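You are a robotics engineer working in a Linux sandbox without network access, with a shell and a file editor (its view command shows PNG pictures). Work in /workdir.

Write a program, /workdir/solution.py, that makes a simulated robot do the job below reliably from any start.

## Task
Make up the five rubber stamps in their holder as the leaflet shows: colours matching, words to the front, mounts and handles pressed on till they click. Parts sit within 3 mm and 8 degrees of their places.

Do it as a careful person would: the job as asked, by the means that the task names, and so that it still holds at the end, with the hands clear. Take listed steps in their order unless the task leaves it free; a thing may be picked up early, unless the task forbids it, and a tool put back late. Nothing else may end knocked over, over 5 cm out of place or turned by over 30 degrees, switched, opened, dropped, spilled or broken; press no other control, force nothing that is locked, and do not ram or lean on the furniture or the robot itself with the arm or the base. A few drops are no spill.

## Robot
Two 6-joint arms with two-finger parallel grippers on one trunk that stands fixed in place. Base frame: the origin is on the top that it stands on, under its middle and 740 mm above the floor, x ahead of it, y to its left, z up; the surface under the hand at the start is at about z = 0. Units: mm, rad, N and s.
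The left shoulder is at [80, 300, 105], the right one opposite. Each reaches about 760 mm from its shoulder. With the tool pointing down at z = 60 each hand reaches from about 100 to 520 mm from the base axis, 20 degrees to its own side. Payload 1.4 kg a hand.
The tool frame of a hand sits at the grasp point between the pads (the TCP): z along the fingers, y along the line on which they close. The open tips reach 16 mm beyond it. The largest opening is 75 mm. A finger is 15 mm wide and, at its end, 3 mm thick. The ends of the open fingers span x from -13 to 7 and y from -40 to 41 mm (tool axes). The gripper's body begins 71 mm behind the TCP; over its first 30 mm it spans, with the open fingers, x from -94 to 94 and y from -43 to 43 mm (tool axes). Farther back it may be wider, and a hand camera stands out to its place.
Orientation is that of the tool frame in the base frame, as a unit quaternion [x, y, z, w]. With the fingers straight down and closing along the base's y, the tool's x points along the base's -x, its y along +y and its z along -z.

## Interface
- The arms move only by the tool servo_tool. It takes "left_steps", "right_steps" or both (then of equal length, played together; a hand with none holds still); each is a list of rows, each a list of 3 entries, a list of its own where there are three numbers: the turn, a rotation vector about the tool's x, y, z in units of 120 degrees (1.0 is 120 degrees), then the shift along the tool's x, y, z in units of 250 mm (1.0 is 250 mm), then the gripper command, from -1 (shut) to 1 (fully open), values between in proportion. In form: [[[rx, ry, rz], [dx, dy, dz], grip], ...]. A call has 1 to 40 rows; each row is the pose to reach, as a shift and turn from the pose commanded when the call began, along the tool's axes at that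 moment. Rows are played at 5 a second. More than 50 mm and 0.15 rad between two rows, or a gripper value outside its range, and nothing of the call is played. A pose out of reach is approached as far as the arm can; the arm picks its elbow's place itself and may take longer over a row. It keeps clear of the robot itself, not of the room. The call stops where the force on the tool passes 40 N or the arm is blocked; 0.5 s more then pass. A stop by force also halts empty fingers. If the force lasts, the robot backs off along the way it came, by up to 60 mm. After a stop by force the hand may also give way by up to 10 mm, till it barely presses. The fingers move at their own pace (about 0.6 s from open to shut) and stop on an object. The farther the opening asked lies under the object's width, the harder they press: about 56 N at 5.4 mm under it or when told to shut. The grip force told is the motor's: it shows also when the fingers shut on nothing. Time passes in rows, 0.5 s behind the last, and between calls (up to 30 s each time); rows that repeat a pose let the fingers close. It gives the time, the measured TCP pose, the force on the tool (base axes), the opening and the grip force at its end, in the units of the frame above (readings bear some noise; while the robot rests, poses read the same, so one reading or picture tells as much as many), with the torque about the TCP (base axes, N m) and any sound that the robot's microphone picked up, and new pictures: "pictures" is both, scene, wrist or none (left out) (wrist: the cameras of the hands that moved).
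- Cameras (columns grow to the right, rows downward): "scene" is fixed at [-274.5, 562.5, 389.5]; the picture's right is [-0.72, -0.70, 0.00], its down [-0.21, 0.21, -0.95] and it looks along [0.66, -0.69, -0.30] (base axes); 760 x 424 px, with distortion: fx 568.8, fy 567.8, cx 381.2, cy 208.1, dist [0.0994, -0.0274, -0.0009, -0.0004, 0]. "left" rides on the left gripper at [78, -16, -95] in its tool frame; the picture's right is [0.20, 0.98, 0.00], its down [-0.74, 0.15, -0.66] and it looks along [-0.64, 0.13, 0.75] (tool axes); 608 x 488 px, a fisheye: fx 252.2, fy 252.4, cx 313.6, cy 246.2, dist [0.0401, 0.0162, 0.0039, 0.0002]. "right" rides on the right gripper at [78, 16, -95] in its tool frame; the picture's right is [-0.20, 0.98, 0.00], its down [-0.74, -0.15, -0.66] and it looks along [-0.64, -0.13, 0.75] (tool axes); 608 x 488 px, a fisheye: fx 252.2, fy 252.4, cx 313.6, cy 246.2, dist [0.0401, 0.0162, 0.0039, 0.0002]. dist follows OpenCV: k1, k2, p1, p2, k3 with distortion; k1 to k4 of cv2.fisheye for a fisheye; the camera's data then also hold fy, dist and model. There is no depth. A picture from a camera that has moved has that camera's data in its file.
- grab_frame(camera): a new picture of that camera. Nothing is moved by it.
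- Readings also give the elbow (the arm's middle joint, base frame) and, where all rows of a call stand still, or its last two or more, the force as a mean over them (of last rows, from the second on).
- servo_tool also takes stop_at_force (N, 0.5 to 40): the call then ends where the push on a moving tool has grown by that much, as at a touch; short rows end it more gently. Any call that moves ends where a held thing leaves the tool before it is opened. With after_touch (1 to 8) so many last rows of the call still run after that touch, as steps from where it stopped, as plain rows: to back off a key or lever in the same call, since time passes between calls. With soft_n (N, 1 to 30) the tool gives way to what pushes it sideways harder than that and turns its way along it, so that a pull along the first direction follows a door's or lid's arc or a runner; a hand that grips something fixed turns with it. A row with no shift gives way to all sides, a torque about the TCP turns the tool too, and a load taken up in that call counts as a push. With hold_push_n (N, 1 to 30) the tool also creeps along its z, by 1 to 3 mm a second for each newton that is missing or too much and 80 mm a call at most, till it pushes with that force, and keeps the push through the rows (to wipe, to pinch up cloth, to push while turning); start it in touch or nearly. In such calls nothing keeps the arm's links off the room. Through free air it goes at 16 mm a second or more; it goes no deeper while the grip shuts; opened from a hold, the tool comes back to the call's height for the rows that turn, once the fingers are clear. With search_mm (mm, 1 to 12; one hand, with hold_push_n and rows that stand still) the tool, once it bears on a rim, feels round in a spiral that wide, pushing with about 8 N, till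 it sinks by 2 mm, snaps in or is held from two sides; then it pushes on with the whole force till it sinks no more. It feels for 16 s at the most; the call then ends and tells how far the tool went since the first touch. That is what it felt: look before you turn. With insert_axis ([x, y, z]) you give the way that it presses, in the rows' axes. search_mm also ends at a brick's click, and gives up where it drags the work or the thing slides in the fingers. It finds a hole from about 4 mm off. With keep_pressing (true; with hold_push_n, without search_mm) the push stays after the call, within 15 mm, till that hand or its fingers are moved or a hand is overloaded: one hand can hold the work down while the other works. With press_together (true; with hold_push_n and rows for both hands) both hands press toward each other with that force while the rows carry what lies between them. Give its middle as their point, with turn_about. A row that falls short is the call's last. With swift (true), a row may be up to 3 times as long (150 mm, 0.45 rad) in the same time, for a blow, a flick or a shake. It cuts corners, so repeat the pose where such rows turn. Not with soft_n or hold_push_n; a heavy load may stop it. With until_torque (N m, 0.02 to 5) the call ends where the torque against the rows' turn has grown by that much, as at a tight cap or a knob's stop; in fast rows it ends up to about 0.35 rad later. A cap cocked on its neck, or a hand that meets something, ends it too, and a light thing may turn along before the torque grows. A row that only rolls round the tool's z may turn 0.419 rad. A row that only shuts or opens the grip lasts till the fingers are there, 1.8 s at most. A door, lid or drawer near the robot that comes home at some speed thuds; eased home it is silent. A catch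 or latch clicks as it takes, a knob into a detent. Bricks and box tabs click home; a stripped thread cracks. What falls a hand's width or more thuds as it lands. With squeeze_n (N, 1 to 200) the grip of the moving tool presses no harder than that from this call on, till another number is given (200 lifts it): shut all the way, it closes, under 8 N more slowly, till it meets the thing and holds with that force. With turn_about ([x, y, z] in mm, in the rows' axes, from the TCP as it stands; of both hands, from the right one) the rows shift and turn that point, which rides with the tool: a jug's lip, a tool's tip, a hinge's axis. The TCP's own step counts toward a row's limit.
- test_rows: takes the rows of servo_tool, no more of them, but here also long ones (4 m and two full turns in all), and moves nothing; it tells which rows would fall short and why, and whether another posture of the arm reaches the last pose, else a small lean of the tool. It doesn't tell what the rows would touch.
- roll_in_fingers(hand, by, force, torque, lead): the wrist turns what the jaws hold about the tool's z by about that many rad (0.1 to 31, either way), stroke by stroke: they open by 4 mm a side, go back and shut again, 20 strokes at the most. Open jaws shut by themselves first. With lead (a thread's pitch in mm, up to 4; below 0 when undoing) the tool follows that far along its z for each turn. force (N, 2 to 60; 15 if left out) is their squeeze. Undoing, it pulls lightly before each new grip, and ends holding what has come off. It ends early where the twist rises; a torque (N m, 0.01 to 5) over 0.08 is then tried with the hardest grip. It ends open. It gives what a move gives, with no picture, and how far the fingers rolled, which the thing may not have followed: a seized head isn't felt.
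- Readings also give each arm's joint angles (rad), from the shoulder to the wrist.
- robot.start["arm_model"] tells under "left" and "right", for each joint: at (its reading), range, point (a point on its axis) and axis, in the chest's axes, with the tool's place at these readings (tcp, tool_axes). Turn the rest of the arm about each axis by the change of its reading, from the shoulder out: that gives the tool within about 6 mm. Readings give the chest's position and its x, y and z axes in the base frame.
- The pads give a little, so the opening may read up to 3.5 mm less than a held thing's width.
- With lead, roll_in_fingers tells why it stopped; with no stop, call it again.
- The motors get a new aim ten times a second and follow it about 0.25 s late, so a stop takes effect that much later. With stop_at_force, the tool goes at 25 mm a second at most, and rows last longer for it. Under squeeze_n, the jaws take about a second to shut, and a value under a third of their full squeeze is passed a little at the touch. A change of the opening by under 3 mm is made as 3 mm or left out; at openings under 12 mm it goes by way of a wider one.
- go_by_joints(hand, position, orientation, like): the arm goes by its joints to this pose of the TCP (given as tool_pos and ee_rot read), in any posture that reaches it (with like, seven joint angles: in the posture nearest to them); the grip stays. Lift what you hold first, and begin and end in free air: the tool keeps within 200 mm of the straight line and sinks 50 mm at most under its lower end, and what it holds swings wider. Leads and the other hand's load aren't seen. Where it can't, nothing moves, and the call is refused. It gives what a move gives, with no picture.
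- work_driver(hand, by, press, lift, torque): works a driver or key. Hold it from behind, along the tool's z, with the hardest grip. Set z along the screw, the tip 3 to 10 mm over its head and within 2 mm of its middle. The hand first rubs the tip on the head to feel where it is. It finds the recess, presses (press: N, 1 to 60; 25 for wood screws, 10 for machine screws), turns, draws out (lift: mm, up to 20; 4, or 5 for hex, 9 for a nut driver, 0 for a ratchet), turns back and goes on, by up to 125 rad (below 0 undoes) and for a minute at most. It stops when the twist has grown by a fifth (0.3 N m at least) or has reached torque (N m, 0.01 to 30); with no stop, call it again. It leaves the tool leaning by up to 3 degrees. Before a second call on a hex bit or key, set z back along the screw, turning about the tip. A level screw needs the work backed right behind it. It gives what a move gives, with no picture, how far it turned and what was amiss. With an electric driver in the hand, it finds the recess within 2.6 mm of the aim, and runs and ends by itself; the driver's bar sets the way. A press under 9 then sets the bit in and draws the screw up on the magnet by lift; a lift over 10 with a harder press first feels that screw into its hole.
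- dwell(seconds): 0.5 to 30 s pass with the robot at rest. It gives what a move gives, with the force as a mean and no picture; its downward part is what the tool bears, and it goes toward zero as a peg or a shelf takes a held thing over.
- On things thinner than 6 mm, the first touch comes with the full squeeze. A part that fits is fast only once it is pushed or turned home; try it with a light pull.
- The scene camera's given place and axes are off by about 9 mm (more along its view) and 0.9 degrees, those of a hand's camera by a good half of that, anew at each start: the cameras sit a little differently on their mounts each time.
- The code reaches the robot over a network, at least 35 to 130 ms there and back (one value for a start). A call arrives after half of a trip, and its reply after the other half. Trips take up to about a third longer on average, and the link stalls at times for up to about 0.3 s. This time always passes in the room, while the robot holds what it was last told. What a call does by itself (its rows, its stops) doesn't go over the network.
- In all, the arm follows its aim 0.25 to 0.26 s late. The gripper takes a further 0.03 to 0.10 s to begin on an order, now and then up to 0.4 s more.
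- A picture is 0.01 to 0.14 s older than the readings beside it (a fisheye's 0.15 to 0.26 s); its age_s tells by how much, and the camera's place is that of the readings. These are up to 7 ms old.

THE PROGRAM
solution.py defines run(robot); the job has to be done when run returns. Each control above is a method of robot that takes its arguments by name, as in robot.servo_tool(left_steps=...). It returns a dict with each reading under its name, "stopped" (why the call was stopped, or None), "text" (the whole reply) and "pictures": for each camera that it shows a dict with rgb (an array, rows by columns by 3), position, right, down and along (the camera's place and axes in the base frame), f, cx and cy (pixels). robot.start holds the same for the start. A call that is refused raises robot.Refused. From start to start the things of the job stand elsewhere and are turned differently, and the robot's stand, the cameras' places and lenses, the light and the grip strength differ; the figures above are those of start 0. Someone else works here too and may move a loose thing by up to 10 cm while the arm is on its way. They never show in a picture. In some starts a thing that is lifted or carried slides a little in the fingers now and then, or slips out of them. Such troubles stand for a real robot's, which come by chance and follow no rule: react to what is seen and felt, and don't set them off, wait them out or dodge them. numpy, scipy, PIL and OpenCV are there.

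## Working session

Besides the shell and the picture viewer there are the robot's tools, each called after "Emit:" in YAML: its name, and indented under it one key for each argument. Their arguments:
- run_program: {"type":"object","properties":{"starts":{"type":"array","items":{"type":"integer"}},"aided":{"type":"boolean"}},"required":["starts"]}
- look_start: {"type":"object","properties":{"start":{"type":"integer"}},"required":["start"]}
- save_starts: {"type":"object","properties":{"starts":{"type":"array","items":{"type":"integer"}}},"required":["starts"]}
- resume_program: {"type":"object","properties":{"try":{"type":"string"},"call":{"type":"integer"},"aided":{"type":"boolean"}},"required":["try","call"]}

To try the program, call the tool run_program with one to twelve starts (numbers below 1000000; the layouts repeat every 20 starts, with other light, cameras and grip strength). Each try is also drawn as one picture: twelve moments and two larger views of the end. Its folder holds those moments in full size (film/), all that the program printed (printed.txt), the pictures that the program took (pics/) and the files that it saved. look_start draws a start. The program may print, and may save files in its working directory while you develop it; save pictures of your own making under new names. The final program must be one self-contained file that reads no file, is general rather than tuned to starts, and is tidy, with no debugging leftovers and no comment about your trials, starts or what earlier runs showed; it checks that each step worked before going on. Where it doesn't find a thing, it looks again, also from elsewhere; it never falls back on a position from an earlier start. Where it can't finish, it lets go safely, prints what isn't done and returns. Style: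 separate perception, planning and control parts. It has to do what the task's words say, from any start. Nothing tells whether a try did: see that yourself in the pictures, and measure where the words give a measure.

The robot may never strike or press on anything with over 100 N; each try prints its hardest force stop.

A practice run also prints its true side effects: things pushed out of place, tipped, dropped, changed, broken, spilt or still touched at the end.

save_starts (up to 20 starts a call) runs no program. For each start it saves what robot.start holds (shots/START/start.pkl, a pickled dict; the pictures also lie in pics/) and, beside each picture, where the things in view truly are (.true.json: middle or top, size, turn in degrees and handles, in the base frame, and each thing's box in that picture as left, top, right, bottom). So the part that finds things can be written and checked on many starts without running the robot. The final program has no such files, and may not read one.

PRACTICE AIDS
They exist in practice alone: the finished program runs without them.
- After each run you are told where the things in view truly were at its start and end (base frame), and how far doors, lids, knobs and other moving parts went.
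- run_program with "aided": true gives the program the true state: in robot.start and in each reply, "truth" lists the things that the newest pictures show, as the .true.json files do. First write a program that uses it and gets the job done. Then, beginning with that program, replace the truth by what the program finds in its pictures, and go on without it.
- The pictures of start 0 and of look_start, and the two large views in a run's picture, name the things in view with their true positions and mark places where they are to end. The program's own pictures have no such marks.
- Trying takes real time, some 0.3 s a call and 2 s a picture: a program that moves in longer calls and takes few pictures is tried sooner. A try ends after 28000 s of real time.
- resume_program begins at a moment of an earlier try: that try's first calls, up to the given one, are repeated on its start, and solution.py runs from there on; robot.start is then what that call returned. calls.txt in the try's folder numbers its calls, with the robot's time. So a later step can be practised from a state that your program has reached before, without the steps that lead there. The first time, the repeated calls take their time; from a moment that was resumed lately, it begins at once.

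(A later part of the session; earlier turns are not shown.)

Emit:
run_program:
  starts: [140,141,142,143,144,145,146,147]

```text
start 140: the program ran to its end; ended at 1442 s after 852 calls; force stops 0; side effects: none; picture: runs/036_start140/film.png
truly, at the start (base frame, mm): stamp holder middle [271.0, -198.0, 10.0], turned -79.0 degrees; blue stamp die middle [309.0, 81.0, 8.0], turned -158.0 degrees; red stamp die middle [294.0, 266.0, 8.0], turned -77.0 degrees; green stamp die middle [417.0, 156.0, 8.0], turned 70.0 degrees; yellow stamp die middle [530.0, 87.0, 8.0], turned 134.0 degrees; white stamp die middle [166.0, 36.0, 8.0], turned 140.0 degrees; received stamp mount middle [480.0, -498.0, 9.0], turned -151.0 degrees; blue stamp handle middle [434.0, -303.0, 35.0], turned -98.0 degrees; urgent stamp mount middle [452.0, -612.0, 9.0], turned -113.0 degrees; red stamp handle middle [458.0, -19.0, 11.0], turned 113.0 degrees; copy stamp mount middle [334.0, -483.0, 9.0], turned 118.0 degrees; green stamp handle middle [425.0, -364.0, 35.0], turned -98.0 degrees; paid stamp mount middle [396.0, -439.0, 9.0], turned -102.0 degrees; yellow stamp handle middle [450.0, -180.0, 35.0], turned -98.0 degrees; void stamp mount middle [216.0, -471.0, 9.0], turned -68.0 degrees; white stamp handle middle [442.0, -241.0, 35.0], turned -98.0 degrees
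truly, at the end (base frame, mm): stamp holder middle [271.0, -198.0, 10.0], turned -79.0 degrees; blue stamp die middle [247.0, -74.0, 24.0], turned -78.0 degrees; red stamp die middle [261.0, -147.0, 24.0], turned -79.0 degrees; green stamp die middle [274.0, -215.0, 24.0], turned -79.0 degrees; yellow stamp die middle [287.0, -277.0, 24.0], turned -79.0 degrees; white stamp die middle [298.0, -334.0, 24.0], turned -79.0 degrees; received stamp mount middle [247.0, -74.0, 35.0], turned -79.0 degrees; blue stamp handle middle [247.0, -74.0, 63.0], turned -19.0 degrees; urgent stamp mount middle [261.0, -147.0, 35.0], turned -79.0 degrees; red stamp handle middle [261.0, -147.0, 63.0], turned 156.0 degrees; copy stamp mount middle [274.0, -215.0, 35.0], turned -79.0 degrees; green stamp handle middle [274.0, -215.0, 63.0], turned -49.0 degrees; paid stamp mount middle [287.0, -277.0, 35.0], turned -79.0 degrees; yellow stamp handle middle [287.0, -277.0, 63.0], turned -64.0 degrees; void stamp mount middle [298.0, -334.0, 35.0], turned -79.0 degrees; white stamp handle middle [298.0, -334.0, 63.0], turned -139.0 degrees
red handle: it does not go in
red handle: it does not go in
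All five stamps are made up.

start 141: the program ran to its end; ended at 1275 s after 789 calls; force stops 0; side effects: none; picture: runs/036_start141/film.png
truly, at the start (base frame, mm): stamp holder middle [278.0, -125.0, 10.0], turned -44.0 degrees; blue stamp die middle [71.0, 161.0, 8.0], turned 164.0 degrees; red stamp die middle [153.0, -158.0, 8.0], turned 45.0 degrees; green stamp die middle [360.0, 64.0, 8.0], turned 122.0 degrees; yellow stamp die middle [185.0, 75.0, 8.0], turned 139.0 degrees; white stamp die middle [291.0, 213.0, 8.0], turned 5.0 degrees; received stamp mount middle [587.0, -197.0, 9.0], turned -53.0 degrees; blue stamp handle middle [406.0, -77.0, 35.0], turned -46.0 degrees; urgent stamp mount middle [657.0, -321.0, 9.0], turned -63.0 degrees; red stamp handle middle [277.0, 57.0, 35.0], turned -46.0 degrees; copy stamp mount middle [479.0, -391.0, 9.0], turned -16.0 degrees; green stamp handle middle [449.0, -121.0, 35.0], turned -46.0 degrees; paid stamp mount middle [475.0, -253.0, 9.0], turned -111.0 degrees; yellow stamp handle middle [320.0, 12.0, 35.0], turned -46.0 degrees; void stamp mount middle [532.0, -500.0, 9.0], turned -29.0 degrees; white stamp handle middle [363.0, -32.0, 35.0], turned -46.0 degrees
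truly, at the end (base frame, mm): stamp holder middle [278.0, -125.0, 10.0], turned -44.0 degrees; blue stamp die middle [186.0, -36.0, 24.0], turned -44.0 degrees; red stamp die middle [240.0, -88.0, 24.0], turned -44.0 degrees; green stamp die middle [289.0, -135.0, 24.0], turned -44.0 degrees; yellow stamp die middle [335.0, -180.0, 24.0], turned -44.0 degrees; white stamp die middle [377.0, -220.0, 24.0], turned -44.0 degrees; received stamp mount middle [186.0, -36.0, 35.0], turned -44.0 degrees; blue stamp handle middle [186.0, -36.0, 63.0], turned -179.0 degrees; urgent stamp mount middle [240.0, -88.0, 35.0], turned -44.0 degrees; red stamp handle middle [240.0, -88.0, 63.0], turned -45.0 degrees; copy stamp mount middle [289.0, -135.0, 35.0], turned -44.0 degrees; green stamp handle middle [289.0, -135.0, 63.0], turned -29.0 degrees; paid stamp mount middle [335.0, -180.0, 35.0], turned -44.0 degrees; yellow stamp handle middle [335.0, -180.0, 63.0], turned -88.0 degrees; void stamp mount middle [377.0, -220.0, 35.0], turned -44.0 degrees; white stamp handle middle [377.0, -220.0, 63.0], turned 136.0 degrees
white die: it slipped out of the fingers
All five stamps are made up.

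start 142: the program ran to its end; ended at 1219 s after 753 calls; force stops 0; side effects: none; picture: runs/036_start142/film.png
truly, at the start (base frame, mm): stamp holder middle [304.0, -193.0, 10.0], turned -39.0 degrees; blue stamp die middle [225.0, 124.0, 8.0], turned -110.0 degrees; red stamp die middle [136.0, 116.0, 8.0], turned 122.0 degrees; green stamp die middle [228.0, 17.0, 8.0], turned 54.0 degrees; yellow stamp die middle [251.0, 239.0, 8.0], turned -32.0 degrees; white stamp die middle [365.0, 38.0, 8.0], turned -87.0 degrees; received stamp mount middle [581.0, -193.0, 9.0], turned -45.0 degrees; blue stamp handle middle [414.0, -145.0, 35.0], turned -50.0 degrees; urgent stamp mount middle [595.0, -303.0, 9.0], turned 46.0 degrees; red stamp handle middle [294.0, -3.0, 35.0], turned -50.0 degrees; copy stamp mount middle [413.0, -413.0, 9.0], turned -62.0 degrees; green stamp handle middle [454.0, -193.0, 35.0], turned -50.0 degrees; paid stamp mount middle [538.0, -268.0, 9.0], turned -55.0 degrees; yellow stamp handle middle [334.0, -51.0, 35.0], turned -50.0 degrees; void stamp mount middle [543.0, -448.0, 9.0], turned -46.0 degrees; white stamp handle middle [374.0, -98.0, 35.0], turned -50.0 degrees
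truly, at the end (base frame, mm): stamp holder middle [304.0, -193.0, 10.0], turned -39.0 degrees; blue stamp die middle [206.0, -114.0, 24.0], turned -39.0 degrees; red stamp die middle [263.0, -160.0, 24.0], turned -39.0 degrees; green stamp die middle [316.0, -203.0, 24.0], turned -39.0 degrees; yellow stamp die middle [365.0, -243.0, 24.0], turned -39.0 degrees; white stamp die middle [411.0, -279.0, 24.0], turned -39.0 degrees; received stamp mount middle [206.0, -114.0, 35.0], turned -39.0 degrees; blue stamp handle middle [206.0, -114.0, 63.0], turned 50.0 degrees; urgent stamp mount middle [263.0, -160.0, 35.0], turned -39.0 degrees; red stamp handle middle [263.0, -160.0, 63.0], turned 157.0 degrees; copy stamp mount middle [316.0, -203.0, 35.0], turned -39.0 degrees; green stamp handle middle [316.0, -203.0, 63.0], turned -54.0 degrees; paid stamp mount middle [365.0, -243.0, 35.0], turned -39.0 degrees; yellow stamp handle middle [365.0, -243.0, 63.0], turned -129.0 degrees; void stamp mount middle [411.0, -279.0, 35.0], turned -39.0 degrees; white stamp handle middle [411.0, -279.0, 63.0], turned -114.0 degrees
All five stamps are made up.

start 143: the program ran to its end; ended at 1146 s after 686 calls; force stops 0; side effects: none; picture: runs/036_start143/film.png
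truly, at the start (base frame, mm): stamp holder middle [235.0, -164.0, 10.0], turned -77.0 degrees; blue stamp die middle [507.0, 81.0, 8.0], turned 173.0 degrees; red stamp die middle [232.0, 251.0, 8.0], turned -5.0 degrees; green stamp die middle [378.0, 234.0, 8.0], turned -113.0 degrees; yellow stamp die middle [337.0, 90.0, 8.0], turned 121.0 degrees; white stamp die middle [426.0, -8.0, 8.0], turned -52.0 degrees; received stamp mount middle [413.0, -449.0, 9.0], turned -127.0 degrees; blue stamp handle middle [402.0, -287.0, 35.0], turned -87.0 degrees; urgent stamp mount middle [340.0, -574.0, 9.0], turned -169.0 degrees; red stamp handle middle [392.0, -101.0, 35.0], turned -87.0 degrees; copy stamp mount middle [180.0, -437.0, 9.0], turned 156.0 degrees; green stamp handle middle [406.0, -349.0, 35.0], turned -87.0 degrees; paid stamp mount middle [255.0, -471.0, 9.0], turned -105.0 degrees; yellow stamp handle middle [395.0, -163.0, 35.0], turned -87.0 degrees; void stamp mount middle [320.0, -475.0, 9.0], turned -63.0 degrees; white stamp handle middle [399.0, -225.0, 35.0], turned -87.0 degrees
truly, at the end (base frame, mm): stamp holder middle [235.0, -164.0, 10.0], turned -77.0 degrees; blue stamp die middle [206.0, -40.0, 24.0], turned -77.0 degrees; red stamp die middle [223.0, -113.0, 24.0], turned -77.0 degrees; green stamp die middle [238.0, -179.0, 24.0], turned -77.0 degrees; yellow stamp die middle [253.0, -241.0, 24.0], turned -77.0 degrees; white stamp die middle [266.0, -298.0, 24.0], turned -77.0 degrees; received stamp mount middle [206.0, -40.0, 35.0], turned -77.0 degrees; blue stamp handle middle [206.0, -40.0, 63.0], turned -32.0 degrees; urgent stamp mount middle [223.0, -113.0, 35.0], turned -77.0 degrees; red stamp handle middle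 [223.0, -113.0, 63.0], turned -32.0 degrees; copy stamp mount middle [238.0, -179.0, 35.0], turned -78.0 degrees; green stamp handle middle [238.0, -179.0, 63.0], turned 27.0 degrees; paid stamp mount middle [253.0, -241.0, 35.0], turned -76.0 degrees; yellow stamp handle middle [253.0, -241.0, 63.0], turned -32.0 degrees; void stamp mount middle [266.0, -298.0, 35.0], turned -77.0 degrees; white stamp handle middle [266.0, -298.0, 63.0], turned -167.0 degrees
white handle: it has moved
All five stamps are made up.

start 144: the program ran to its end; ended at 1657 s after 912 calls; force stops 0; side effects: none; picture: runs/036_start144/film.png
truly, at the start (base frame, mm): stamp holder middle [334.0, -194.0, 10.0], turned -92.0 degrees; blue stamp die middle [502.0, 78.0, 8.0], turned 72.0 degrees; red stamp die middle [236.0, -108.0, 8.0], turned -4.0 degrees; green stamp die middle [440.0, 12.0, 8.0], turned -116.0 degrees; yellow stamp die middle [434.0, 161.0, 8.0], turned -108.0 degrees; white stamp die middle [246.0, 124.0, 8.0], turned -121.0 degrees; received stamp mount middle [505.0, -510.0, 9.0], turned -93.0 degrees; blue stamp handle middle [424.0, -325.0, 35.0], turned -89.0 degrees; urgent stamp mount middle [412.0, -629.0, 9.0], turned -100.0 degrees; red stamp handle middle [419.0, -139.0, 35.0], turned -89.0 degrees; copy stamp mount middle [274.0, -499.0, 9.0], turned -153.0 degrees; green stamp handle middle [425.0, -387.0, 35.0], turned -89.0 degrees; paid stamp mount middle [366.0, -512.0, 9.0], turned -78.0 degrees; yellow stamp handle middle [421.0, -201.0, 35.0], turned -89.0 degrees; void stamp mount middle [314.0, -600.0, 9.0], turned -179.0 degrees; white stamp handle middle [422.0, -263.0, 35.0], turned -89.0 degrees
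truly, at the end (base frame, mm): stamp holder middle [334.0, -194.0, 10.0], turned -92.0 degrees; blue stamp die middle [339.0, -67.0, 24.0], turned -92.0 degrees; red stamp die middle [337.0, -142.0, 24.0], turned -92.0 degrees; green stamp die middle [334.0, -209.0, 24.0], turned -92.0 degrees; yellow stamp die middle [331.0, -274.0, 24.0], turned -92.0 degrees; white stamp die middle [329.0, -332.0, 24.0], turned -92.0 degrees; received stamp mount middle [339.0, -67.0, 35.0], turned -93.0 degrees; blue stamp handle middle [339.0, -67.0, 63.0], turned -152.0 degrees; urgent stamp mount middle [337.0, -142.0, 35.0], turned -92.0 degrees; red stamp handle middle [337.0, -142.0, 63.0], turned -77.0 degrees; copy stamp mount middle [334.0, -209.0, 35.0], turned -92.0 degrees; green stamp handle middle [334.0, -209.0, 63.0], turned -115.0 degrees; paid stamp mount middle [331.0, -274.0, 35.0], turned -92.0 degrees; yellow stamp handle middle [331.0, -274.0, 63.0], turned -18.0 degrees; void stamp mount middle [329.0, -332.0, 35.0], turned -92.0 degrees; white stamp handle middle [329.0, -332.0, 63.0], turned -152.0 degrees
green die: it slipped out of the fingers
green handle: it does not go in
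All five stamps are made up.

start 145: the program ran to its end; ended at 1164 s after 726 calls; force stops 0; side effects: none; picture: runs/036_start145/film.png
truly, at the start (base frame, mm): stamp holder middle [299.0, -179.0, 10.0], turned -84.0 degrees; blue stamp die middle [467.0, 45.0, 8.0], turned -153.0 degrees; red stamp die middle [554.0, 227.0, 8.0], turned -15.0 degrees; green stamp die middle [535.0, 152.0, 8.0], turned 116.0 degrees; yellow stamp die middle [449.0, 313.0, 8.0], turned 131.0 degrees; white stamp die middle [178.0, 32.0, 8.0], turned 162.0 degrees; received stamp mount middle [401.0, -462.0, 9.0], turned -105.0 degrees; blue stamp handle middle [438.0, -228.0, 35.0], turned -89.0 degrees; urgent stamp mount middle [479.0, -462.0, 9.0], turned -103.0 degrees; red stamp handle middle [435.0, -42.0, 35.0], turned -89.0 degrees; copy stamp mount middle [178.0, -376.0, 9.0], turned -170.0 degrees; green stamp handle middle [440.0, -290.0, 35.0], turned -89.0 degrees; paid stamp mount middle [434.0, -372.0, 9.0], turned -74.0 degrees; yellow stamp handle middle [436.0, -104.0, 35.0], turned -89.0 degrees; void stamp mount middle [313.0, -515.0, 9.0], turned -69.0 degrees; white stamp handle middle [437.0, -166.0, 35.0], turned -89.0 degrees
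truly, at the end (base frame, mm): stamp holder middle [299.0, -179.0, 10.0], turned -84.0 degrees; blue stamp die middle [286.0, -53.0, 24.0], turned -84.0 degrees; red stamp die middle [294.0, -127.0, 24.0], turned -84.0 degrees; green stamp die middle [300.0, -195.0, 24.0], turned -84.0 degrees; yellow stamp die middle [306.0, -258.0, 24.0], turned -84.0 degrees; white stamp die middle [312.0, -316.0, 24.0], turned -84.0 degrees; received stamp mount middle [286.0, -53.0, 35.0], turned -84.0 degrees; blue stamp handle middle [286.0, -53.0, 63.0], turned -25.0 degrees; urgent stamp mount middle [294.0, -127.0, 35.0], turned -84.0 degrees; red stamp handle middle [294.0, -127.0, 63.0], turned 126.0 degrees; copy stamp mount middle [300.0, -195.0, 35.0], turned -84.0 degrees; green stamp handle middle [300.0, -195.0, 63.0], turned -9.0 degrees; paid stamp mount middle [306.0, -258.0, 35.0], turned -84.0 degrees; yellow stamp handle middle [306.0, -258.0, 63.0], turned -99.0 degrees; void stamp mount middle [312.0, -316.0, 35.0], turned -84.0 degrees; white stamp handle middle [312.0, -316.0, 63.0], turned -69.0 degrees
All five stamps are made up.

start 146: the program ran to its end; ended at 1119 s after 704 calls; force stops 0; side effects: none; picture: runs/036_start146/film.png
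truly, at the start (base frame, mm): stamp holder middle [311.0, -226.0, 10.0], turned -83.0 degrees; blue stamp die middle [492.0, 164.0, 8.0], turned -65.0 degrees; red stamp die middle [194.0, -143.0, 8.0], turned 4.0 degrees; green stamp die middle [302.0, 85.0, 8.0], turned -109.0 degrees; yellow stamp die middle [231.0, 75.0, 8.0], turned 87.0 degrees; white stamp die middle [374.0, 24.0, 8.0], turned 77.0 degrees; blue stamp handle middle [415.0, -286.0, 35.0], turned -89.0 degrees; urgent stamp mount middle [405.0, -581.0, 9.0], turned -65.0 degrees; red stamp handle middle [413.0, -100.0, 35.0], turned -89.0 degrees; copy stamp mount middle [212.0, -506.0, 9.0], turned -49.0 degrees; green stamp handle middle [415.0, -348.0, 35.0], turned -89.0 degrees; paid stamp mount middle [461.0, -490.0, 9.0], turned -105.0 degrees; yellow stamp handle middle [413.0, -162.0, 35.0], turned -89.0 degrees; white stamp handle middle [414.0, -224.0, 35.0], turned -89.0 degrees; handle block middle [414.0, -224.0, 8.0], turned -89.0 degrees; leaflet middle [564.0, -175.0, 133.0], turned -90.0 degrees
truly, at the end (base frame, mm): stamp holder middle [311.0, -226.0, 10.0], turned -83.0 degrees; blue stamp die middle [296.0, -100.0, 24.0], turned -83.0 degrees; red stamp die middle [306.0, -174.0, 24.0], turned -83.0 degrees; green stamp die middle [313.0, -242.0, 24.0], turned -83.0 degrees; yellow stamp die middle [320.0, -306.0, 24.0], turned -83.0 degrees; white stamp die middle [329.0, -363.0, 24.0], turned -83.0 degrees; received stamp mount middle [296.0, -100.0, 35.0], turned -83.0 degrees; blue stamp handle middle [296.0, -100.0, 63.0], turned -82.0 degrees; urgent stamp mount middle [306.0, -174.0, 35.0], turned -82.0 degrees; red stamp handle middle [306.0, -174.0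, 63.0], turned -82.0 degrees; copy stamp mount middle [313.0, -242.0, 35.0], turned -83.0 degrees; green stamp handle middle [313.0, -242.0, 63.0], turned -174.0 degrees; paid stamp mount middle [320.0, -306.0, 35.0], turned -83.0 degrees; yellow stamp handle middle [320.0, -306.0, 63.0], turned 172.0 degrees; void stamp mount middle [329.0, -363.0, 35.0], turned -83.0 degrees; white stamp handle middle [329.0, -363.0, 63.0], turned 37.0 degrees
All five stamps are made up.

start 147: the program ran to its end; ended at 1181 s after 739 calls; force stops 0; side effects: none; picture: runs/036_start147/film.png
truly, at the start (base frame, mm): stamp holder middle [286.0, -249.0, 10.0], turned -95.0 degrees; blue stamp die middle [185.0, -91.0, 8.0], turned 41.0 degrees; red stamp die middle [404.0, 32.0, 8.0], turned -14.0 degrees; green stamp die middle [516.0, 142.0, 8.0], turned -132.0 degrees; yellow stamp die middle [497.0, 4.0, 8.0], turned -93.0 degrees; white stamp die middle [325.0, 221.0, 8.0], turned 72.0 degrees; received stamp mount middle [422.0, -554.0, 9.0], turned -82.0 degrees; blue stamp handle middle [451.0, -260.0, 35.0], turned -83.0 degrees; urgent stamp mount middle [297.0, -663.0, 9.0], turned -124.0 degrees; red stamp handle middle [428.0, -75.0, 35.0], turned -83.0 degrees; copy stamp mount middle [337.0, -478.0, 9.0], turned -87.0 degrees; green stamp handle middle [402.0, -404.0, 11.0], turned -9.0 degrees; paid stamp mount middle [464.0, -462.0, 9.0], turned -95.0 degrees; yellow stamp handle middle [436.0, -137.0, 35.0], turned -83.0 degrees; void stamp mount middle [204.0, -527.0, 9.0], turned -51.0 degrees; white stamp handle middle [444.0, -198.0, 35.0], turned -83.0 degrees
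truly, at the end (base frame, mm): stamp holder middle [286.0, -249.0, 10.0], turned -95.0 degrees; blue stamp die middle [298.0, -122.0, 24.0], turned -95.0 degrees; red stamp die middle [291.0, -196.0, 24.0], turned -95.0 degrees; green stamp die middle [285.0, -264.0, 24.0], turned -95.0 degrees; yellow stamp die middle [279.0, -328.0, 24.0], turned -95.0 degrees; white stamp die middle [274.0, -387.0, 24.0], turned -95.0 degrees; received stamp mount middle [298.0, -122.0, 35.0], turned -96.0 degrees; blue stamp handle middle [298.0, -122.0, 63.0], turned -21.0 degrees; urgent stamp mount middle [291.0, -196.0, 35.0], turned -95.0 degrees; red stamp handle middle [291.0, -196.0, 63.0], turned -95.0 degrees; copy stamp mount middle [285.0, -264.0, 35.0], turned -95.0 degrees; green stamp handle middle [285.0, -264.0, 63.0], turned -122.0 degrees; paid stamp mount middle [279.0, -328.0, 35.0], turned -95.0 degrees; yellow stamp handle middle [279.0, -328.0, 63.0], turned -80.0 degrees; void stamp mount middle [274.0, -387.0, 35.0], turned -95.0 degrees; white stamp handle middle [274.0, -387.0, 63.0], turned -125.0 degrees
All five stamps are made up.
```

Emit:
run_program:
  starts: [148,149,150,151,152,153,154,155]

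```text
start 148: the program ran to its end; ended at 1538 s after 876 calls; force stops 0; side effects: none; picture: runs/037_start148/film.png
truly, at the start (base frame, mm): stamp holder middle [313.0, -199.0, 10.0], turned -90.0 degrees; blue stamp die middle [198.0, -47.0, 8.0], turned 48.0 degrees; red stamp die middle [476.0, 103.0, 8.0], turned -69.0 degrees; green stamp die middle [189.0, -210.0, 8.0], turned 125.0 degrees; yellow stamp die middle [273.0, 101.0, 8.0], turned 129.0 degrees; white stamp die middle [426.0, 213.0, 8.0], turned 116.0 degrees; received stamp mount middle [529.0, -459.0, 9.0], turned -125.0 degrees; blue stamp handle middle [409.0, -340.0, 35.0], turned -95.0 degrees; urgent stamp mount middle [401.0, -573.0, 9.0], turned -82.0 degrees; red stamp handle middle [426.0, -155.0, 35.0], turned -95.0 degrees; copy stamp mount middle [244.0, -513.0, 9.0], turned -69.0 degrees; green stamp handle middle [403.0, -402.0, 35.0], turned -95.0 degrees; paid stamp mount middle [441.0, -475.0, 9.0], turned -56.0 degrees; yellow stamp handle middle [421.0, -217.0, 35.0], turned -95.0 degrees; void stamp mount middle [307.0, -551.0, 9.0], turned -84.0 degrees; white stamp handle middle [415.0, -278.0, 35.0], turned -95.0 degrees
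truly, at the end (base frame, mm): stamp holder middle [313.0, -199.0, 10.0], turned -90.0 degrees; blue stamp die middle [313.0, -72.0, 24.0], turned -90.0 degrees; red stamp die middle [313.0, -147.0, 24.0], turned -90.0 degrees; green stamp die middle [314.0, -216.0, 24.0], turned -90.0 degrees; yellow stamp die middle [314.0, -279.0, 24.0], turned -90.0 degrees; white stamp die middle [314.0, -337.0, 24.0], turned -90.0 degrees; received stamp mount middle [313.0, -72.0, 35.0], turned -90.0 degrees; blue stamp handle middle [313.0, -72.0, 63.0], turned -90.0 degrees; urgent stamp mount middle [313.0, -147.0, 35.0], turned -90.0 degrees; red stamp handle middle [313.0, -147.0, 63.0], turned -90.0 degrees; copy stamp mount middle [314.0, -216.0, 35.0], turned -90.0 degrees; green stamp handle middle [314.0, -216.0, 63.0], turned -29.0 degrees; paid stamp mount middle [314.0, -279.0, 35.0], turned -89.0 degrees; yellow stamp handle middle [314.0, -279.0, 63.0], turned -104.0 degrees; void stamp mount middle [314.0, -337.0, 35.0], turned -90.0 degrees; white stamp handle middle [314.0, -337.0, 63.0], turned -90.0 degrees
yellow die: it does not go in
All five stamps are made up.

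start 149: the program ran to its end; ended at 1215 s after 752 calls; force stops 0; side effects: none; picture: runs/037_start149/film.png
truly, at the start (base frame, mm): stamp holder middle [298.0, -261.0, 10.0], turned -87.0 degrees; red stamp die middle [358.0, -30.0, 8.0], turned 66.0 degrees; green stamp die middle [447.0, 75.0, 8.0], turned -31.0 degrees; yellow stamp die middle [434.0, 197.0, 8.0], turned 46.0 degrees; white stamp die middle [246.0, 51.0, 8.0], turned -95.0 degrees; received stamp mount middle [489.0, -530.0, 9.0], turned -92.0 degrees; blue stamp handle middle [400.0, -327.0, 35.0], turned -90.0 degrees; urgent stamp mount middle [439.0, -608.0, 9.0], turned -135.0 degrees; red stamp handle middle [401.0, -141.0, 35.0], turned -90.0 degrees; copy stamp mount middle [281.0, -482.0, 9.0], turned -135.0 degrees; green stamp handle middle [399.0, -389.0, 35.0], turned -90.0 degrees; paid stamp mount middle [423.0, -473.0, 9.0], turned 117.0 degrees; yellow stamp handle middle [400.0, -203.0, 35.0], turned -90.0 degrees; void stamp mount middle [328.0, -608.0, 9.0], turned -76.0 degrees; white stamp handle middle [400.0, -265.0, 35.0], turned -90.0 degrees; handle block middle [400.0, -265.0, 8.0], turned -90.0 degrees
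truly, at the end (base frame, mm): stamp holder middle [298.0, -261.0, 10.0], turned -87.0 degrees; blue stamp die middle [291.0, -134.0, 24.0], turned -87.0 degrees; red stamp die middle [295.0, -208.0, 24.0], turned -87.0 degrees; green stamp die middle [299.0, -276.0, 24.0], turned -87.0 degrees; yellow stamp die middle [302.0, -341.0, 24.0], turned -87.0 degrees; white stamp die middle [306.0, -399.0, 24.0], turned -87.0 degrees; received stamp mount middle [291.0, -134.0, 35.0], turned -87.0 degrees; blue stamp handle middle [291.0, -134.0, 63.0], turned -12.0 degrees; urgent stamp mount middle [295.0, -208.0, 35.0], turned -87.0 degrees; red stamp handle middle [295.0, -208.0, 63.0], turned -73.0 degrees; copy stamp mount middle [299.0, -276.0, 35.0], turned -86.0 degrees; green stamp handle middle [299.0, -276.0, 63.0], turned -11.0 degrees; paid stamp mount middle [302.0, -341.0, 35.0], turned -87.0 degrees; yellow stamp handle middle [302.0, -341.0, 63.0], turned -43.0 degrees; void stamp mount middle [306.0, -399.0, 35.0], turned -87.0 degrees; white stamp handle middle [306.0, -399.0, 63.0], turned -162.0 degrees
white die: the fingers did not close on it as they should
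All five stamps are made up.

start 150: the program ran to its end; ended at 1225 s after 772 calls; force stops 0; side effects: none; picture: runs/037_start150/film.png
truly, at the start (base frame, mm): stamp holder middle [269.0, -163.0, 10.0], turned -110.0 degrees; blue stamp die middle [498.0, 296.0, 8.0], turned -83.0 degrees; red stamp die middle [405.0, 75.0, 8.0], turned 97.0 degrees; green stamp die middle [454.0, 144.0, 8.0], turned 68.0 degrees; yellow stamp die middle [574.0, 213.0, 8.0], turned 89.0 degrees; white stamp die middle [300.0, 75.0, 8.0], turned 89.0 degrees; received stamp mount middle [456.0, -433.0, 9.0], turned -54.0 degrees; blue stamp handle middle [409.0, -188.0, 35.0], turned -92.0 degrees; urgent stamp mount middle [405.0, -517.0, 9.0], turned 129.0 degrees; red stamp handle middle [415.0, -3.0, 35.0], turned -92.0 degrees; copy stamp mount middle [377.0, -379.0, 9.0], turned -95.0 degrees; green stamp handle middle [406.0, -250.0, 35.0], turned -92.0 degrees; paid stamp mount middle [469.0, -357.0, 9.0], turned -98.0 degrees; yellow stamp handle middle [413.0, -64.0, 35.0], turned -92.0 degrees; void stamp mount middle [268.0, -428.0, 9.0], turned 56.0 degrees; white stamp handle middle [411.0, -126.0, 35.0], turned -92.0 degrees
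truly, at the end (base frame, mm): stamp holder middle [269.0, -163.0, 10.0], turned -110.0 degrees; blue stamp die middle [311.0, -44.0, 24.0], turned -110.0 degrees; red stamp die middle [286.0, -113.0, 24.0], turned -110.0 degrees; green stamp die middle [264.0, -178.0, 24.0], turned -110.0 degrees; yellow stamp die middle [242.0, -238.0, 24.0], turned -110.0 degrees; white stamp die middle [222.0, -293.0, 24.0], turned -110.0 degrees; received stamp mount middle [311.0, -44.0, 35.0], turned -110.0 degrees; blue stamp handle middle [311.0, -44.0, 63.0], turned -140.0 degrees; urgent stamp mount middle [286.0, -113.0, 35.0], turned -110.0 degrees; red stamp handle middle [286.0, -113.0, 63.0], turned -95.0 degrees; copy stamp mount middle [264.0, -178.0, 35.0], turned -110.0 degrees; green stamp handle middle [264.0, -178.0, 63.0], turned 41.0 degrees; paid stamp mount middle [242.0, -238.0, 35.0], turned -110.0 degrees; yellow stamp handle middle [242.0, -238.0, 63.0], turned -124.0 degrees; void stamp mount middle [222.0, -293.0, 35.0], turned -110.0 degrees; white stamp handle middle [222.0, -293.0, 63.0], turned -80.0 degrees
All five stamps are made up.

start 151: the program ran to its end; ended at 1213 s after 752 calls; force stops 0; side effects: none; picture: runs/037_start151/film.png
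truly, at the start (base frame, mm): stamp holder middle [247.0, -220.0, 10.0], turned -90.0 degrees; blue stamp die middle [325.0, 70.0, 8.0], turned -23.0 degrees; red stamp die middle [435.0, -243.0, 8.0], turned 98.0 degrees; green stamp die middle [352.0, 196.0, 8.0], turned 67.0 degrees; yellow stamp die middle [506.0, 209.0, 8.0], turned -151.0 degrees; received stamp mount middle [408.0, -359.0, 9.0], turned -26.0 degrees; blue stamp handle middle [352.0, -198.0, 35.0], turned -90.0 degrees; urgent stamp mount middle [485.0, -535.0, 9.0], turned 105.0 degrees; red stamp handle middle [352.0, -12.0, 35.0], turned -90.0 degrees; copy stamp mount middle [166.0, -317.0, 9.0], turned -71.0 degrees; green stamp handle middle [352.0, -260.0, 35.0], turned -90.0 degrees; paid stamp mount middle [370.0, -431.0, 9.0], turned -87.0 degrees; yellow stamp handle middle [352.0, -74.0, 35.0], turned -90.0 degrees; void stamp mount middle [155.0, -419.0, 9.0], turned -78.0 degrees; white stamp handle middle [352.0, -136.0, 35.0], turned -90.0 degrees; handle block middle [352.0, -136.0, 8.0], turned -90.0 degrees
truly, at the end (base frame, mm): stamp holder middle [247.0, -220.0, 10.0], turned -90.0 degrees; blue stamp die middle [248.0, -94.0, 24.0], turned -90.0 degrees; red stamp die middle [248.0, -168.0, 24.0], turned -90.0 degrees; green stamp die middle [247.0, -236.0, 24.0], turned -90.0 degrees; yellow stamp die middle [247.0, -300.0, 24.0], turned -90.0 degrees; white stamp die middle [246.0, -358.0, 24.0], turned -90.0 degrees; received stamp mount middle [248.0, -94.0, 35.0], turned -90.0 degrees; blue stamp handle middle [248.0, -94.0, 63.0], turned -136.0 degrees; urgent stamp mount middle [248.0, -168.0, 35.0], turned -90.0 degrees; red stamp handle middle [248.0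, -168.0, 63.0], turned -135.0 degrees; copy stamp mount middle [247.0, -236.0, 35.0], turned -90.0 degrees; green stamp handle middle [247.0, -236.0, 63.0], turned 30.0 degrees; paid stamp mount middle [247.0, -300.0, 35.0], turned -90.0 degrees; yellow stamp handle middle [247.0, -300.0, 63.0], turned -29.0 degrees; void stamp mount middle [246.0, -358.0, 35.0], turned -90.0 degrees; white stamp handle middle [246.0, -358.0, 63.0], turned -105.0 degrees
All five stamps are made up.

start 152: the program ran to its end; ended at 1219 s after 772 calls; force stops 0; side effects: none; picture: runs/037_start152/film.png
truly, at the start (base frame, mm): stamp holder middle [281.0, -100.0, 10.0], turned -45.0 degrees; blue stamp die middle [-78.0, 144.0, 8.0], turned -12.0 degrees; red stamp die middle [154.0, 111.0, 8.0], turned -117.0 degrees; green stamp die middle [38.0, 94.0, 8.0], turned 41.0 degrees; yellow stamp die middle [87.0, -105.0, 8.0], turned -54.0 degrees; white stamp die middle [100.0, 148.0, 8.0], turned -103.0 degrees; received stamp mount middle [552.0, -301.0, 9.0], turned 50.0 degrees; blue stamp handle middle [412.0, -43.0, 35.0], turned -40.0 degrees; urgent stamp mount middle [652.0, -286.0, 9.0], turned -14.0 degrees; red stamp handle middle [269.0, 75.0, 35.0], turned -40.0 degrees; copy stamp mount middle [325.0, -305.0, 9.0], turned -14.0 degrees; green stamp handle middle [460.0, -83.0, 35.0], turned -40.0 degrees; paid stamp mount middle [480.0, -217.0, 9.0], turned -37.0 degrees; yellow stamp handle middle [317.0, 36.0, 35.0], turned -40.0 degrees; void stamp mount middle [546.0, -387.0, 9.0], turned -22.0 degrees; white stamp handle middle [365.0, -4.0, 35.0], turned -40.0 degrees
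truly, at the end (base frame, mm): stamp holder middle [281.0, -99.0, 10.0], turned -45.0 degrees; blue stamp die middle [191.0, -9.0, 24.0], turned -45.0 degrees; red stamp die middle [243.0, -62.0, 24.0], turned -45.0 degrees; green stamp die middle [292.0, -110.0, 24.0], turned -45.0 degrees; yellow stamp die middle [337.0, -155.0, 24.0], turned -45.0 degrees; white stamp die middle [378.0, -196.0, 24.0], turned -45.0 degrees; received stamp mount middle [191.0, -9.0, 35.0], turned -45.0 degrees; blue stamp handle middle [191.0, -9.0, 63.0], turned -60.0 degrees; urgent stamp mount middle [243.0, -62.0, 35.0], turned -45.0 degrees; red stamp handle middle [243.0, -62.0, 63.0], turned -45.0 degrees; copy stamp mount middle [292.0, -110.0, 35.0], turned -44.0 degrees; green stamp handle middle [292.0, -110.0, 63.0], turned 106.0 degrees; paid stamp mount middle [337.0, -155.0, 35.0], turned -45.0 degrees; yellow stamp handle middle [337.0, -155.0, 63.0], turned -61.0 degrees; void stamp mount middle [378.0, -196.0, 35.0], turned -44.0 degrees; white stamp handle middle [378.0, -196.0, 63.0], turned -14.0 degrees
green die: the fingers did not close on it as they should
All five stamps are made up.

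start 153: the program ran to its end; ended at 1272 s after 756 calls; force stops 0; side effects: none; picture: runs/037_start153/film.png
truly, at the start (base frame, mm): stamp holder middle [258.0, -131.0, 10.0], turned -44.0 degrees; blue stamp die middle [133.0, 122.0, 8.0], turned -81.0 degrees; red stamp die middle [150.0, 221.0, 8.0], turned 19.0 degrees; green stamp die middle [263.0, 70.0, 8.0], turned -17.0 degrees; yellow stamp die middle [14.0, -161.0, 8.0], turned -60.0 degrees; white stamp die middle [-85.0, 164.0, 8.0], turned -13.0 degrees; received stamp mount middle [487.0, -192.0, 9.0], turned -28.0 degrees; blue stamp handle middle [360.0, -124.0, 35.0], turned -45.0 degrees; urgent stamp mount middle [580.0, -292.0, 9.0], turned -37.0 degrees; red stamp handle middle [228.0, 8.0, 35.0], turned -45.0 degrees; copy stamp mount middle [282.0, -294.0, 9.0], turned -41.0 degrees; green stamp handle middle [404.0, -168.0, 35.0], turned -45.0 degrees; paid stamp mount middle [517.0, -319.0, 9.0], turned 138.0 degrees; yellow stamp handle middle [272.0, -36.0, 35.0], turned -45.0 degrees; void stamp mount middle [450.0, -470.0, 9.0], turned 24.0 degrees; white stamp handle middle [316.0, -80.0, 35.0], turned -45.0 degrees
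truly, at the end (base frame, mm): stamp holder middle [258.0, -131.0, 10.0], turned -44.0 degrees; red stamp die middle [220.0, -94.0, 24.0], turned -44.0 degrees; green stamp die middle [269.0, -142.0, 24.0], turned -44.0 degrees; yellow stamp die middle [315.0, -186.0, 24.0], turned -45.0 degrees; white stamp die middle [356.0, -227.0, 24.0], turned -44.0 degrees; received stamp mount middle [167.0, -42.0, 35.0], turned -45.0 degrees; blue stamp handle middle [167.0, -42.0, 63.0], turned -45.0 degrees; urgent stamp mount middle [220.0, -94.0, 35.0], turned -44.0 degrees; red stamp handle middle [220.0, -94.0, 63.0], turned 1.0 degrees; copy stamp mount middle [269.0, -142.0, 35.0], turned -44.0 degrees; green stamp handle middle [269.0, -142.0, 63.0], turned 16.0 degrees; paid stamp mount middle [315.0, -186.0, 35.0], turned -44.0 degrees; yellow stamp handle middle [315.0, -186.0, 63.0], turned 61.0 degrees; void stamp mount middle [356.0, -227.0, 35.0], turned -44.0 degrees; white stamp handle middle [356.0, -227.0, 63.0], turned -43.0 degrees; leaflet middle [467.0, 71.0, 133.0], turned -45.0 degrees
yellow die: there is no clear path
yellow die: there is no clear path
yellow die: there is no clear path
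yellow die: there is no clear path
All five stamps are made up.

start 154: the program ran to its end; ended at 1245 s after 750 calls; force stops 0; side effects: none; picture: runs/037_start154/film.png
truly, at the start (base frame, mm): stamp holder middle [324.0, -185.0, 10.0], turned -89.0 degrees; blue stamp die middle [348.0, 87.0, 8.0], turned 28.0 degrees; red stamp die middle [399.0, 166.0, 8.0], turned -102.0 degrees; green stamp die middle [480.0, -308.0, 8.0], turned -65.0 degrees; yellow stamp die middle [254.0, 191.0, 8.0], turned -119.0 degrees; white stamp die middle [241.0, -217.0, 8.0], turned 15.0 degrees; received stamp mount middle [533.0, -472.0, 9.0], turned -114.0 degrees; blue stamp handle middle [407.0, -304.0, 35.0], turned -92.0 degrees; urgent stamp mount middle [422.0, -627.0, 9.0], turned -72.0 degrees; red stamp handle middle [461.0, -10.0, 11.0], turned 101.0 degrees; copy stamp mount middle [225.0, -471.0, 9.0], turned -114.0 degrees; green stamp handle middle [406.0, -366.0, 35.0], turned -92.0 degrees; paid stamp mount middle [369.0, -461.0, 9.0], turned -66.0 degrees; yellow stamp handle middle [411.0, -180.0, 35.0], turned -92.0 degrees; void stamp mount middle [440.0, -468.0, 9.0], turned -89.0 degrees; white stamp handle middle [409.0, -242.0, 35.0], turned -92.0 degrees
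truly, at the end (base frame, mm): stamp holder middle [324.0, -185.0, 10.0], turned -89.0 degrees; blue stamp die middle [321.0, -58.0, 24.0], turned -89.0 degrees; red stamp die middle [323.0, -133.0, 24.0], turned -89.0 degrees; green stamp die middle [323.0, -202.0, 24.0], turned -89.0 degrees; yellow stamp die middle [325.0, -265.0, 24.0], turned -89.0 degrees; white stamp die middle [327.0, -323.0, 24.0], turned -89.0 degrees; received stamp mount middle [321.0, -58.0, 35.0], turned -88.0 degrees; blue stamp handle middle [321.0, -58.0, 63.0], turned 167.0 degrees; urgent stamp mount middle [323.0, -133.0, 35.0], turned -89.0 degrees; red stamp handle middle [323.0, -133.0, 63.0], turned 158.0 degrees; copy stamp mount middle [323.0, -202.0, 35.0], turned -89.0 degrees; green stamp handle middle [323.0, -202.0, 63.0], turned -104.0 degrees; paid stamp mount middle [325.0, -265.0, 35.0], turned -89.0 degrees; yellow stamp handle middle [325.0, -265.0, 63.0], turned 121.0 degrees; void stamp mount middle [327.0, -323.0, 35.0], turned -89.0 degrees; white stamp handle middle [327.0, -323.0, 63.0], turned 76.0 degrees
All five stamps are made up.

start 155: the program ran to its end; ended at 1282 s after 828 calls; force stops 0; side effects: none; picture: runs/037_start155/film.png
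truly, at the start (base frame, mm): stamp holder middle [330.0, -201.0, 10.0], turned -41.0 degrees; blue stamp die middle [192.0, 194.0, 8.0], turned 19.0 degrees; red stamp die middle [479.0, -92.0, 8.0], turned -41.0 degrees; green stamp die middle [101.0, 19.0, 8.0], turned 28.0 degrees; yellow stamp die middle [205.0, -240.0, 8.0], turned 148.0 degrees; white stamp die middle [129.0, 241.0, 8.0], turned -115.0 degrees; received stamp mount middle [621.0, -168.0, 9.0], turned -19.0 degrees; blue stamp handle middle [418.0, -123.0, 35.0], turned -41.0 degrees; urgent stamp mount middle [690.0, -279.0, 9.0], turned -60.0 degrees; red stamp handle middle [279.0, 0.0, 35.0], turned -41.0 degrees; copy stamp mount middle [473.0, -380.0, 9.0], turned 180.0 degrees; green stamp handle middle [465.0, -164.0, 35.0], turned -41.0 degrees; paid stamp mount middle [590.0, -299.0, 9.0], turned 86.0 degrees; yellow stamp handle middle [325.0, -41.0, 35.0], turned -41.0 degrees; void stamp mount middle [530.0, -437.0, 9.0], turned -78.0 degrees; white stamp handle middle [372.0, -82.0, 35.0], turned -41.0 degrees
truly, at the end (base frame, mm): stamp holder middle [330.0, -201.0, 10.0], turned -41.0 degrees; blue stamp die middle [235.0, -117.0, 24.0], turned -41.0 degrees; red stamp die middle [291.0, -167.0, 24.0], turned -41.0 degrees; green stamp die middle [342.0, -211.0, 24.0], turned -42.0 degrees; yellow stamp die middle [390.0, -253.0, 24.0], turned -42.0 degrees; white stamp die middle [434.0, -292.0, 24.0], turned -42.0 degrees; received stamp mount middle [235.0, -117.0, 35.0], turned -41.0 degrees; blue stamp handle middle [235.0, -117.0, 63.0], turned 3.0 degrees; urgent stamp mount middle [291.0, -167.0, 35.0], turned -42.0 degrees; red stamp handle middle [291.0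, -167.0, 63.0], turned 3.0 degrees; copy stamp mount middle [342.0, -211.0, 35.0], turned -41.0 degrees; green stamp handle middle [342.0, -211.0, 63.0], turned -57.0 degrees; paid stamp mount middle [390.0, -253.0, 35.0], turned -41.0 degrees; yellow stamp handle middle [390.0, -253.0, 63.0], turned -131.0 degrees; void stamp mount middle [434.0, -292.0, 35.0], turned -41.0 degrees; white stamp handle middle [434.0, -292.0, 63.0], turned -87.0 degrees
All five stamps are made up.
```

```bash
cd /workdir
grep -l "no clear path" runs/0[23]*/printed.txt | while read f; do echo $f $(grep -c "no clear path" $f); done; ls runs | grep -E "start(13|33|53|73|93|113)$"; sed -n 1,5p runs/037_start153/calls.txt; grep -n "yellow die" -A25 runs/030_start113/log.txt 2>/dev/null | head -60 | cut -c1-170
```

```text
runs/032_start113/printed.txt 2
runs/034_start133/printed.txt 3
runs/037_start153/printed.txt 4
009_start33
023_start13
024_start53
027_start93
029_start73
032_start113
1 1.5 s servo_tool
2 3.1 s servo_tool
3 5.0 s servo_tool
4 6.4 s servo_tool
5 7.5 s dwell
```

View /workdir/runs/037_start153/film.png

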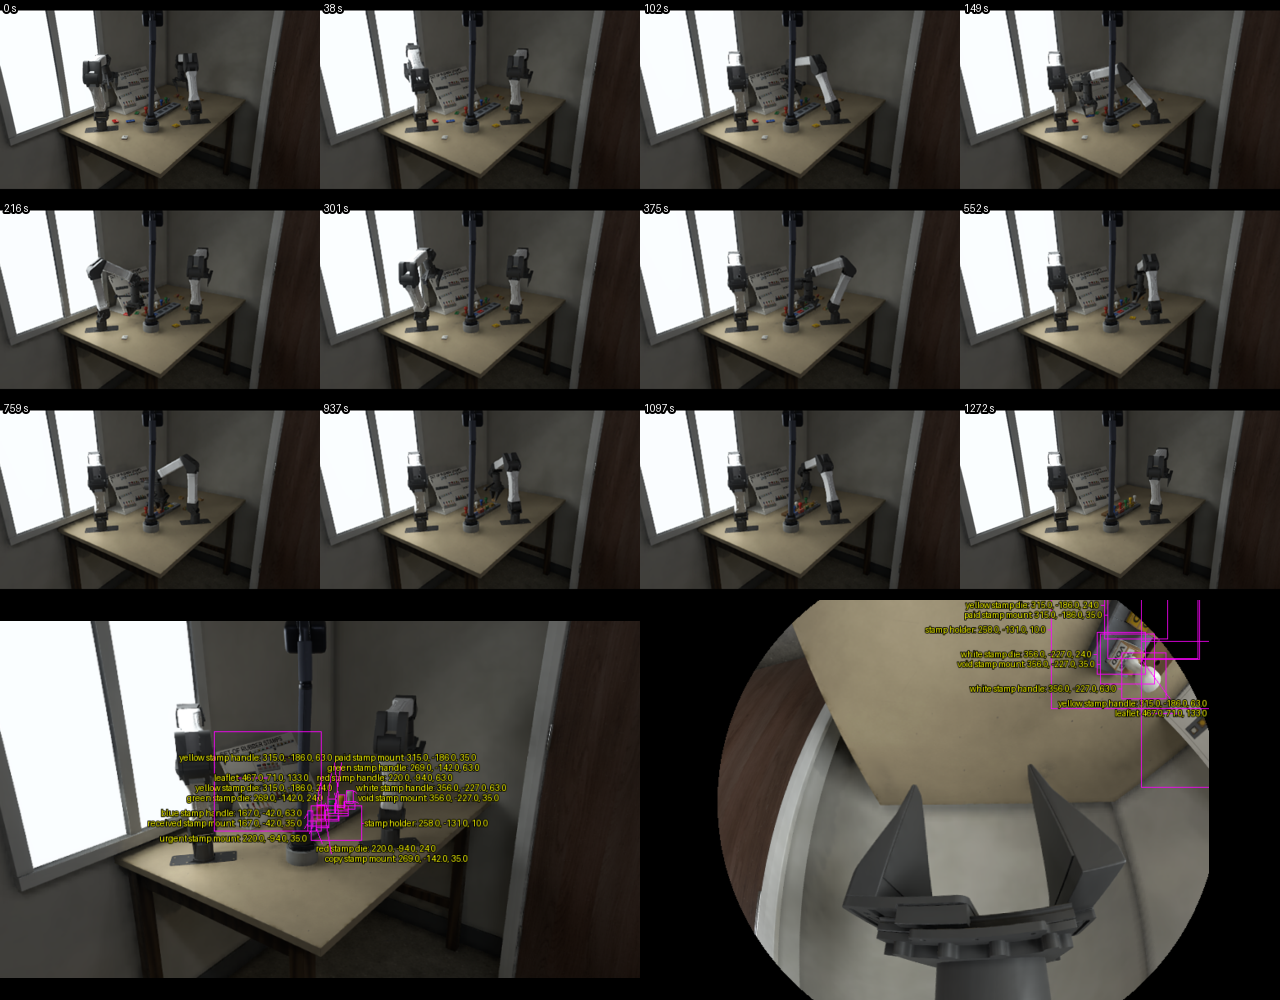

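```bash
cd /workdir; grep -n "== yellow die" -A14 runs/032_start113/log.txt | cut -c1-170 | head -70
```

```text
57:== yellow die call 200 t 0 real 567
58-  look 36 r view<look_closely dy:39/40
59-  located yellow die [  13.2 -157.     5.6] tilt 0 head -60 False [28, 23, 38, 14]
60-  !! SETBACK yellow die there is no clear path
61:== yellow die call 207 t 358 real 613
62-  !! SETBACK yellow die there is no clear path
63:== yellow die call 207 t 358 real 643
64-  look 37 l pick H:72/103 dy:56/59 R:26/45 L:9/17 db:53/60 dr:43/44
65-  grip left [   6. -148.   22.] lean 30 w 36.0 hold [-12.2  -1.7  22. ] room 0.73
66-  down 2.8>2.8 1.4>1.3 1.1>1.1 1.1>1.0
67-  look 38 l grip dy:54/57 H:47/85 R:15/21 L:12/16 db:42/47 dr:42/42 hr:38/43
68-  gripped 34.7 inhand [-0.5  1.8 -0.7 -0.7 -0.3 13.8]
69-  look 39 l check_hold<check_hold dy:21/24 H:37/37 db:13/20 dr:22/22 dg:15/16 mg:84/87
70-    before  after  inhand [ 1.9  2.4  2.7 -1.7 -0.7 15. ] w 34.7
71-  let_go None [ 130.1 -168.9    2.1] clicks 0
72:== yellow die call 240 t 451 real 687
73-  look 40 r pick H:77/95 dy:39/39 R:30/30 dr:42/42 dg:34/34 mg:57/57 hy:27/32 hw:21/24
74-  grip right [ 127. -170.   22.] lean 0 w 36.0 hold [-0.  -0.  22.3] room 0.58
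75-  down 3.4>3.4 1.5>1.5 0.1>0.1
76-  look 41 r grip dy:47/48 H:59/81 dr:29/29 dg:14/14 mg:56/57
77-  gripped 35.0 inhand [ 0.5 -0.1  0.4 -0.1 -0.  -0. ]
78-  look 42 r check_hold<check_hold dy:30/30 H:106/106 R:49/52 L:19/23 db:30/40 dr:35/35 dg:12/14 mb:75/81 mg:74/79 hb:53/56 hg:38/56 hw:25/27
79-    before [-0.3 -1.2 42.1  0.2  0.1 -0.2] after [-2.9 -0.5 41.8 -0.1  0.8 -0.1] inhand [-0.2  0.   0.5 -0.3  0.2 -0. ] w 35.0
80-  look 43 r check_hold<check_hold dy:29/29 H:91/94 R:40/44 L:4/21 dr:39/39 dg:30/36 mb:49/59 mg:92/99 hb:53/56 hg:48/56
81-    before [-0.1  0.4  7.3  0.1 -0.2 -0.1] after [-0.5 -0.1  7.   0.   0.2 -0.1] inhand [-0.3  0.1  0.5 -0.4  0.3  0.1] w 35.0
82-      269 [ 2.9  1.1  4.   0.2 -0.1 -0.1] F [0.1 0.4 4.5] 
83-      270 [ 0.6 -0.1  0.5  0.3 -0.2  0.2] F [ 0.8 -0.3  0.6] 
84-  seated [ 0.6 -0.1  0.5  0.3 -0.2  0.2]
85-  let_go holder [ 314.5 -184.1   16.2] clicks 0
86-  look 44 r finish_part H:162/165 dy:38/39 R:89/91 L:10/18 db:29/40 dr:39/39 dg:31/36 mb:82/86 mg:73/80 hb:54/56 hr:16/16 hg:38/56 hy:16/22
```

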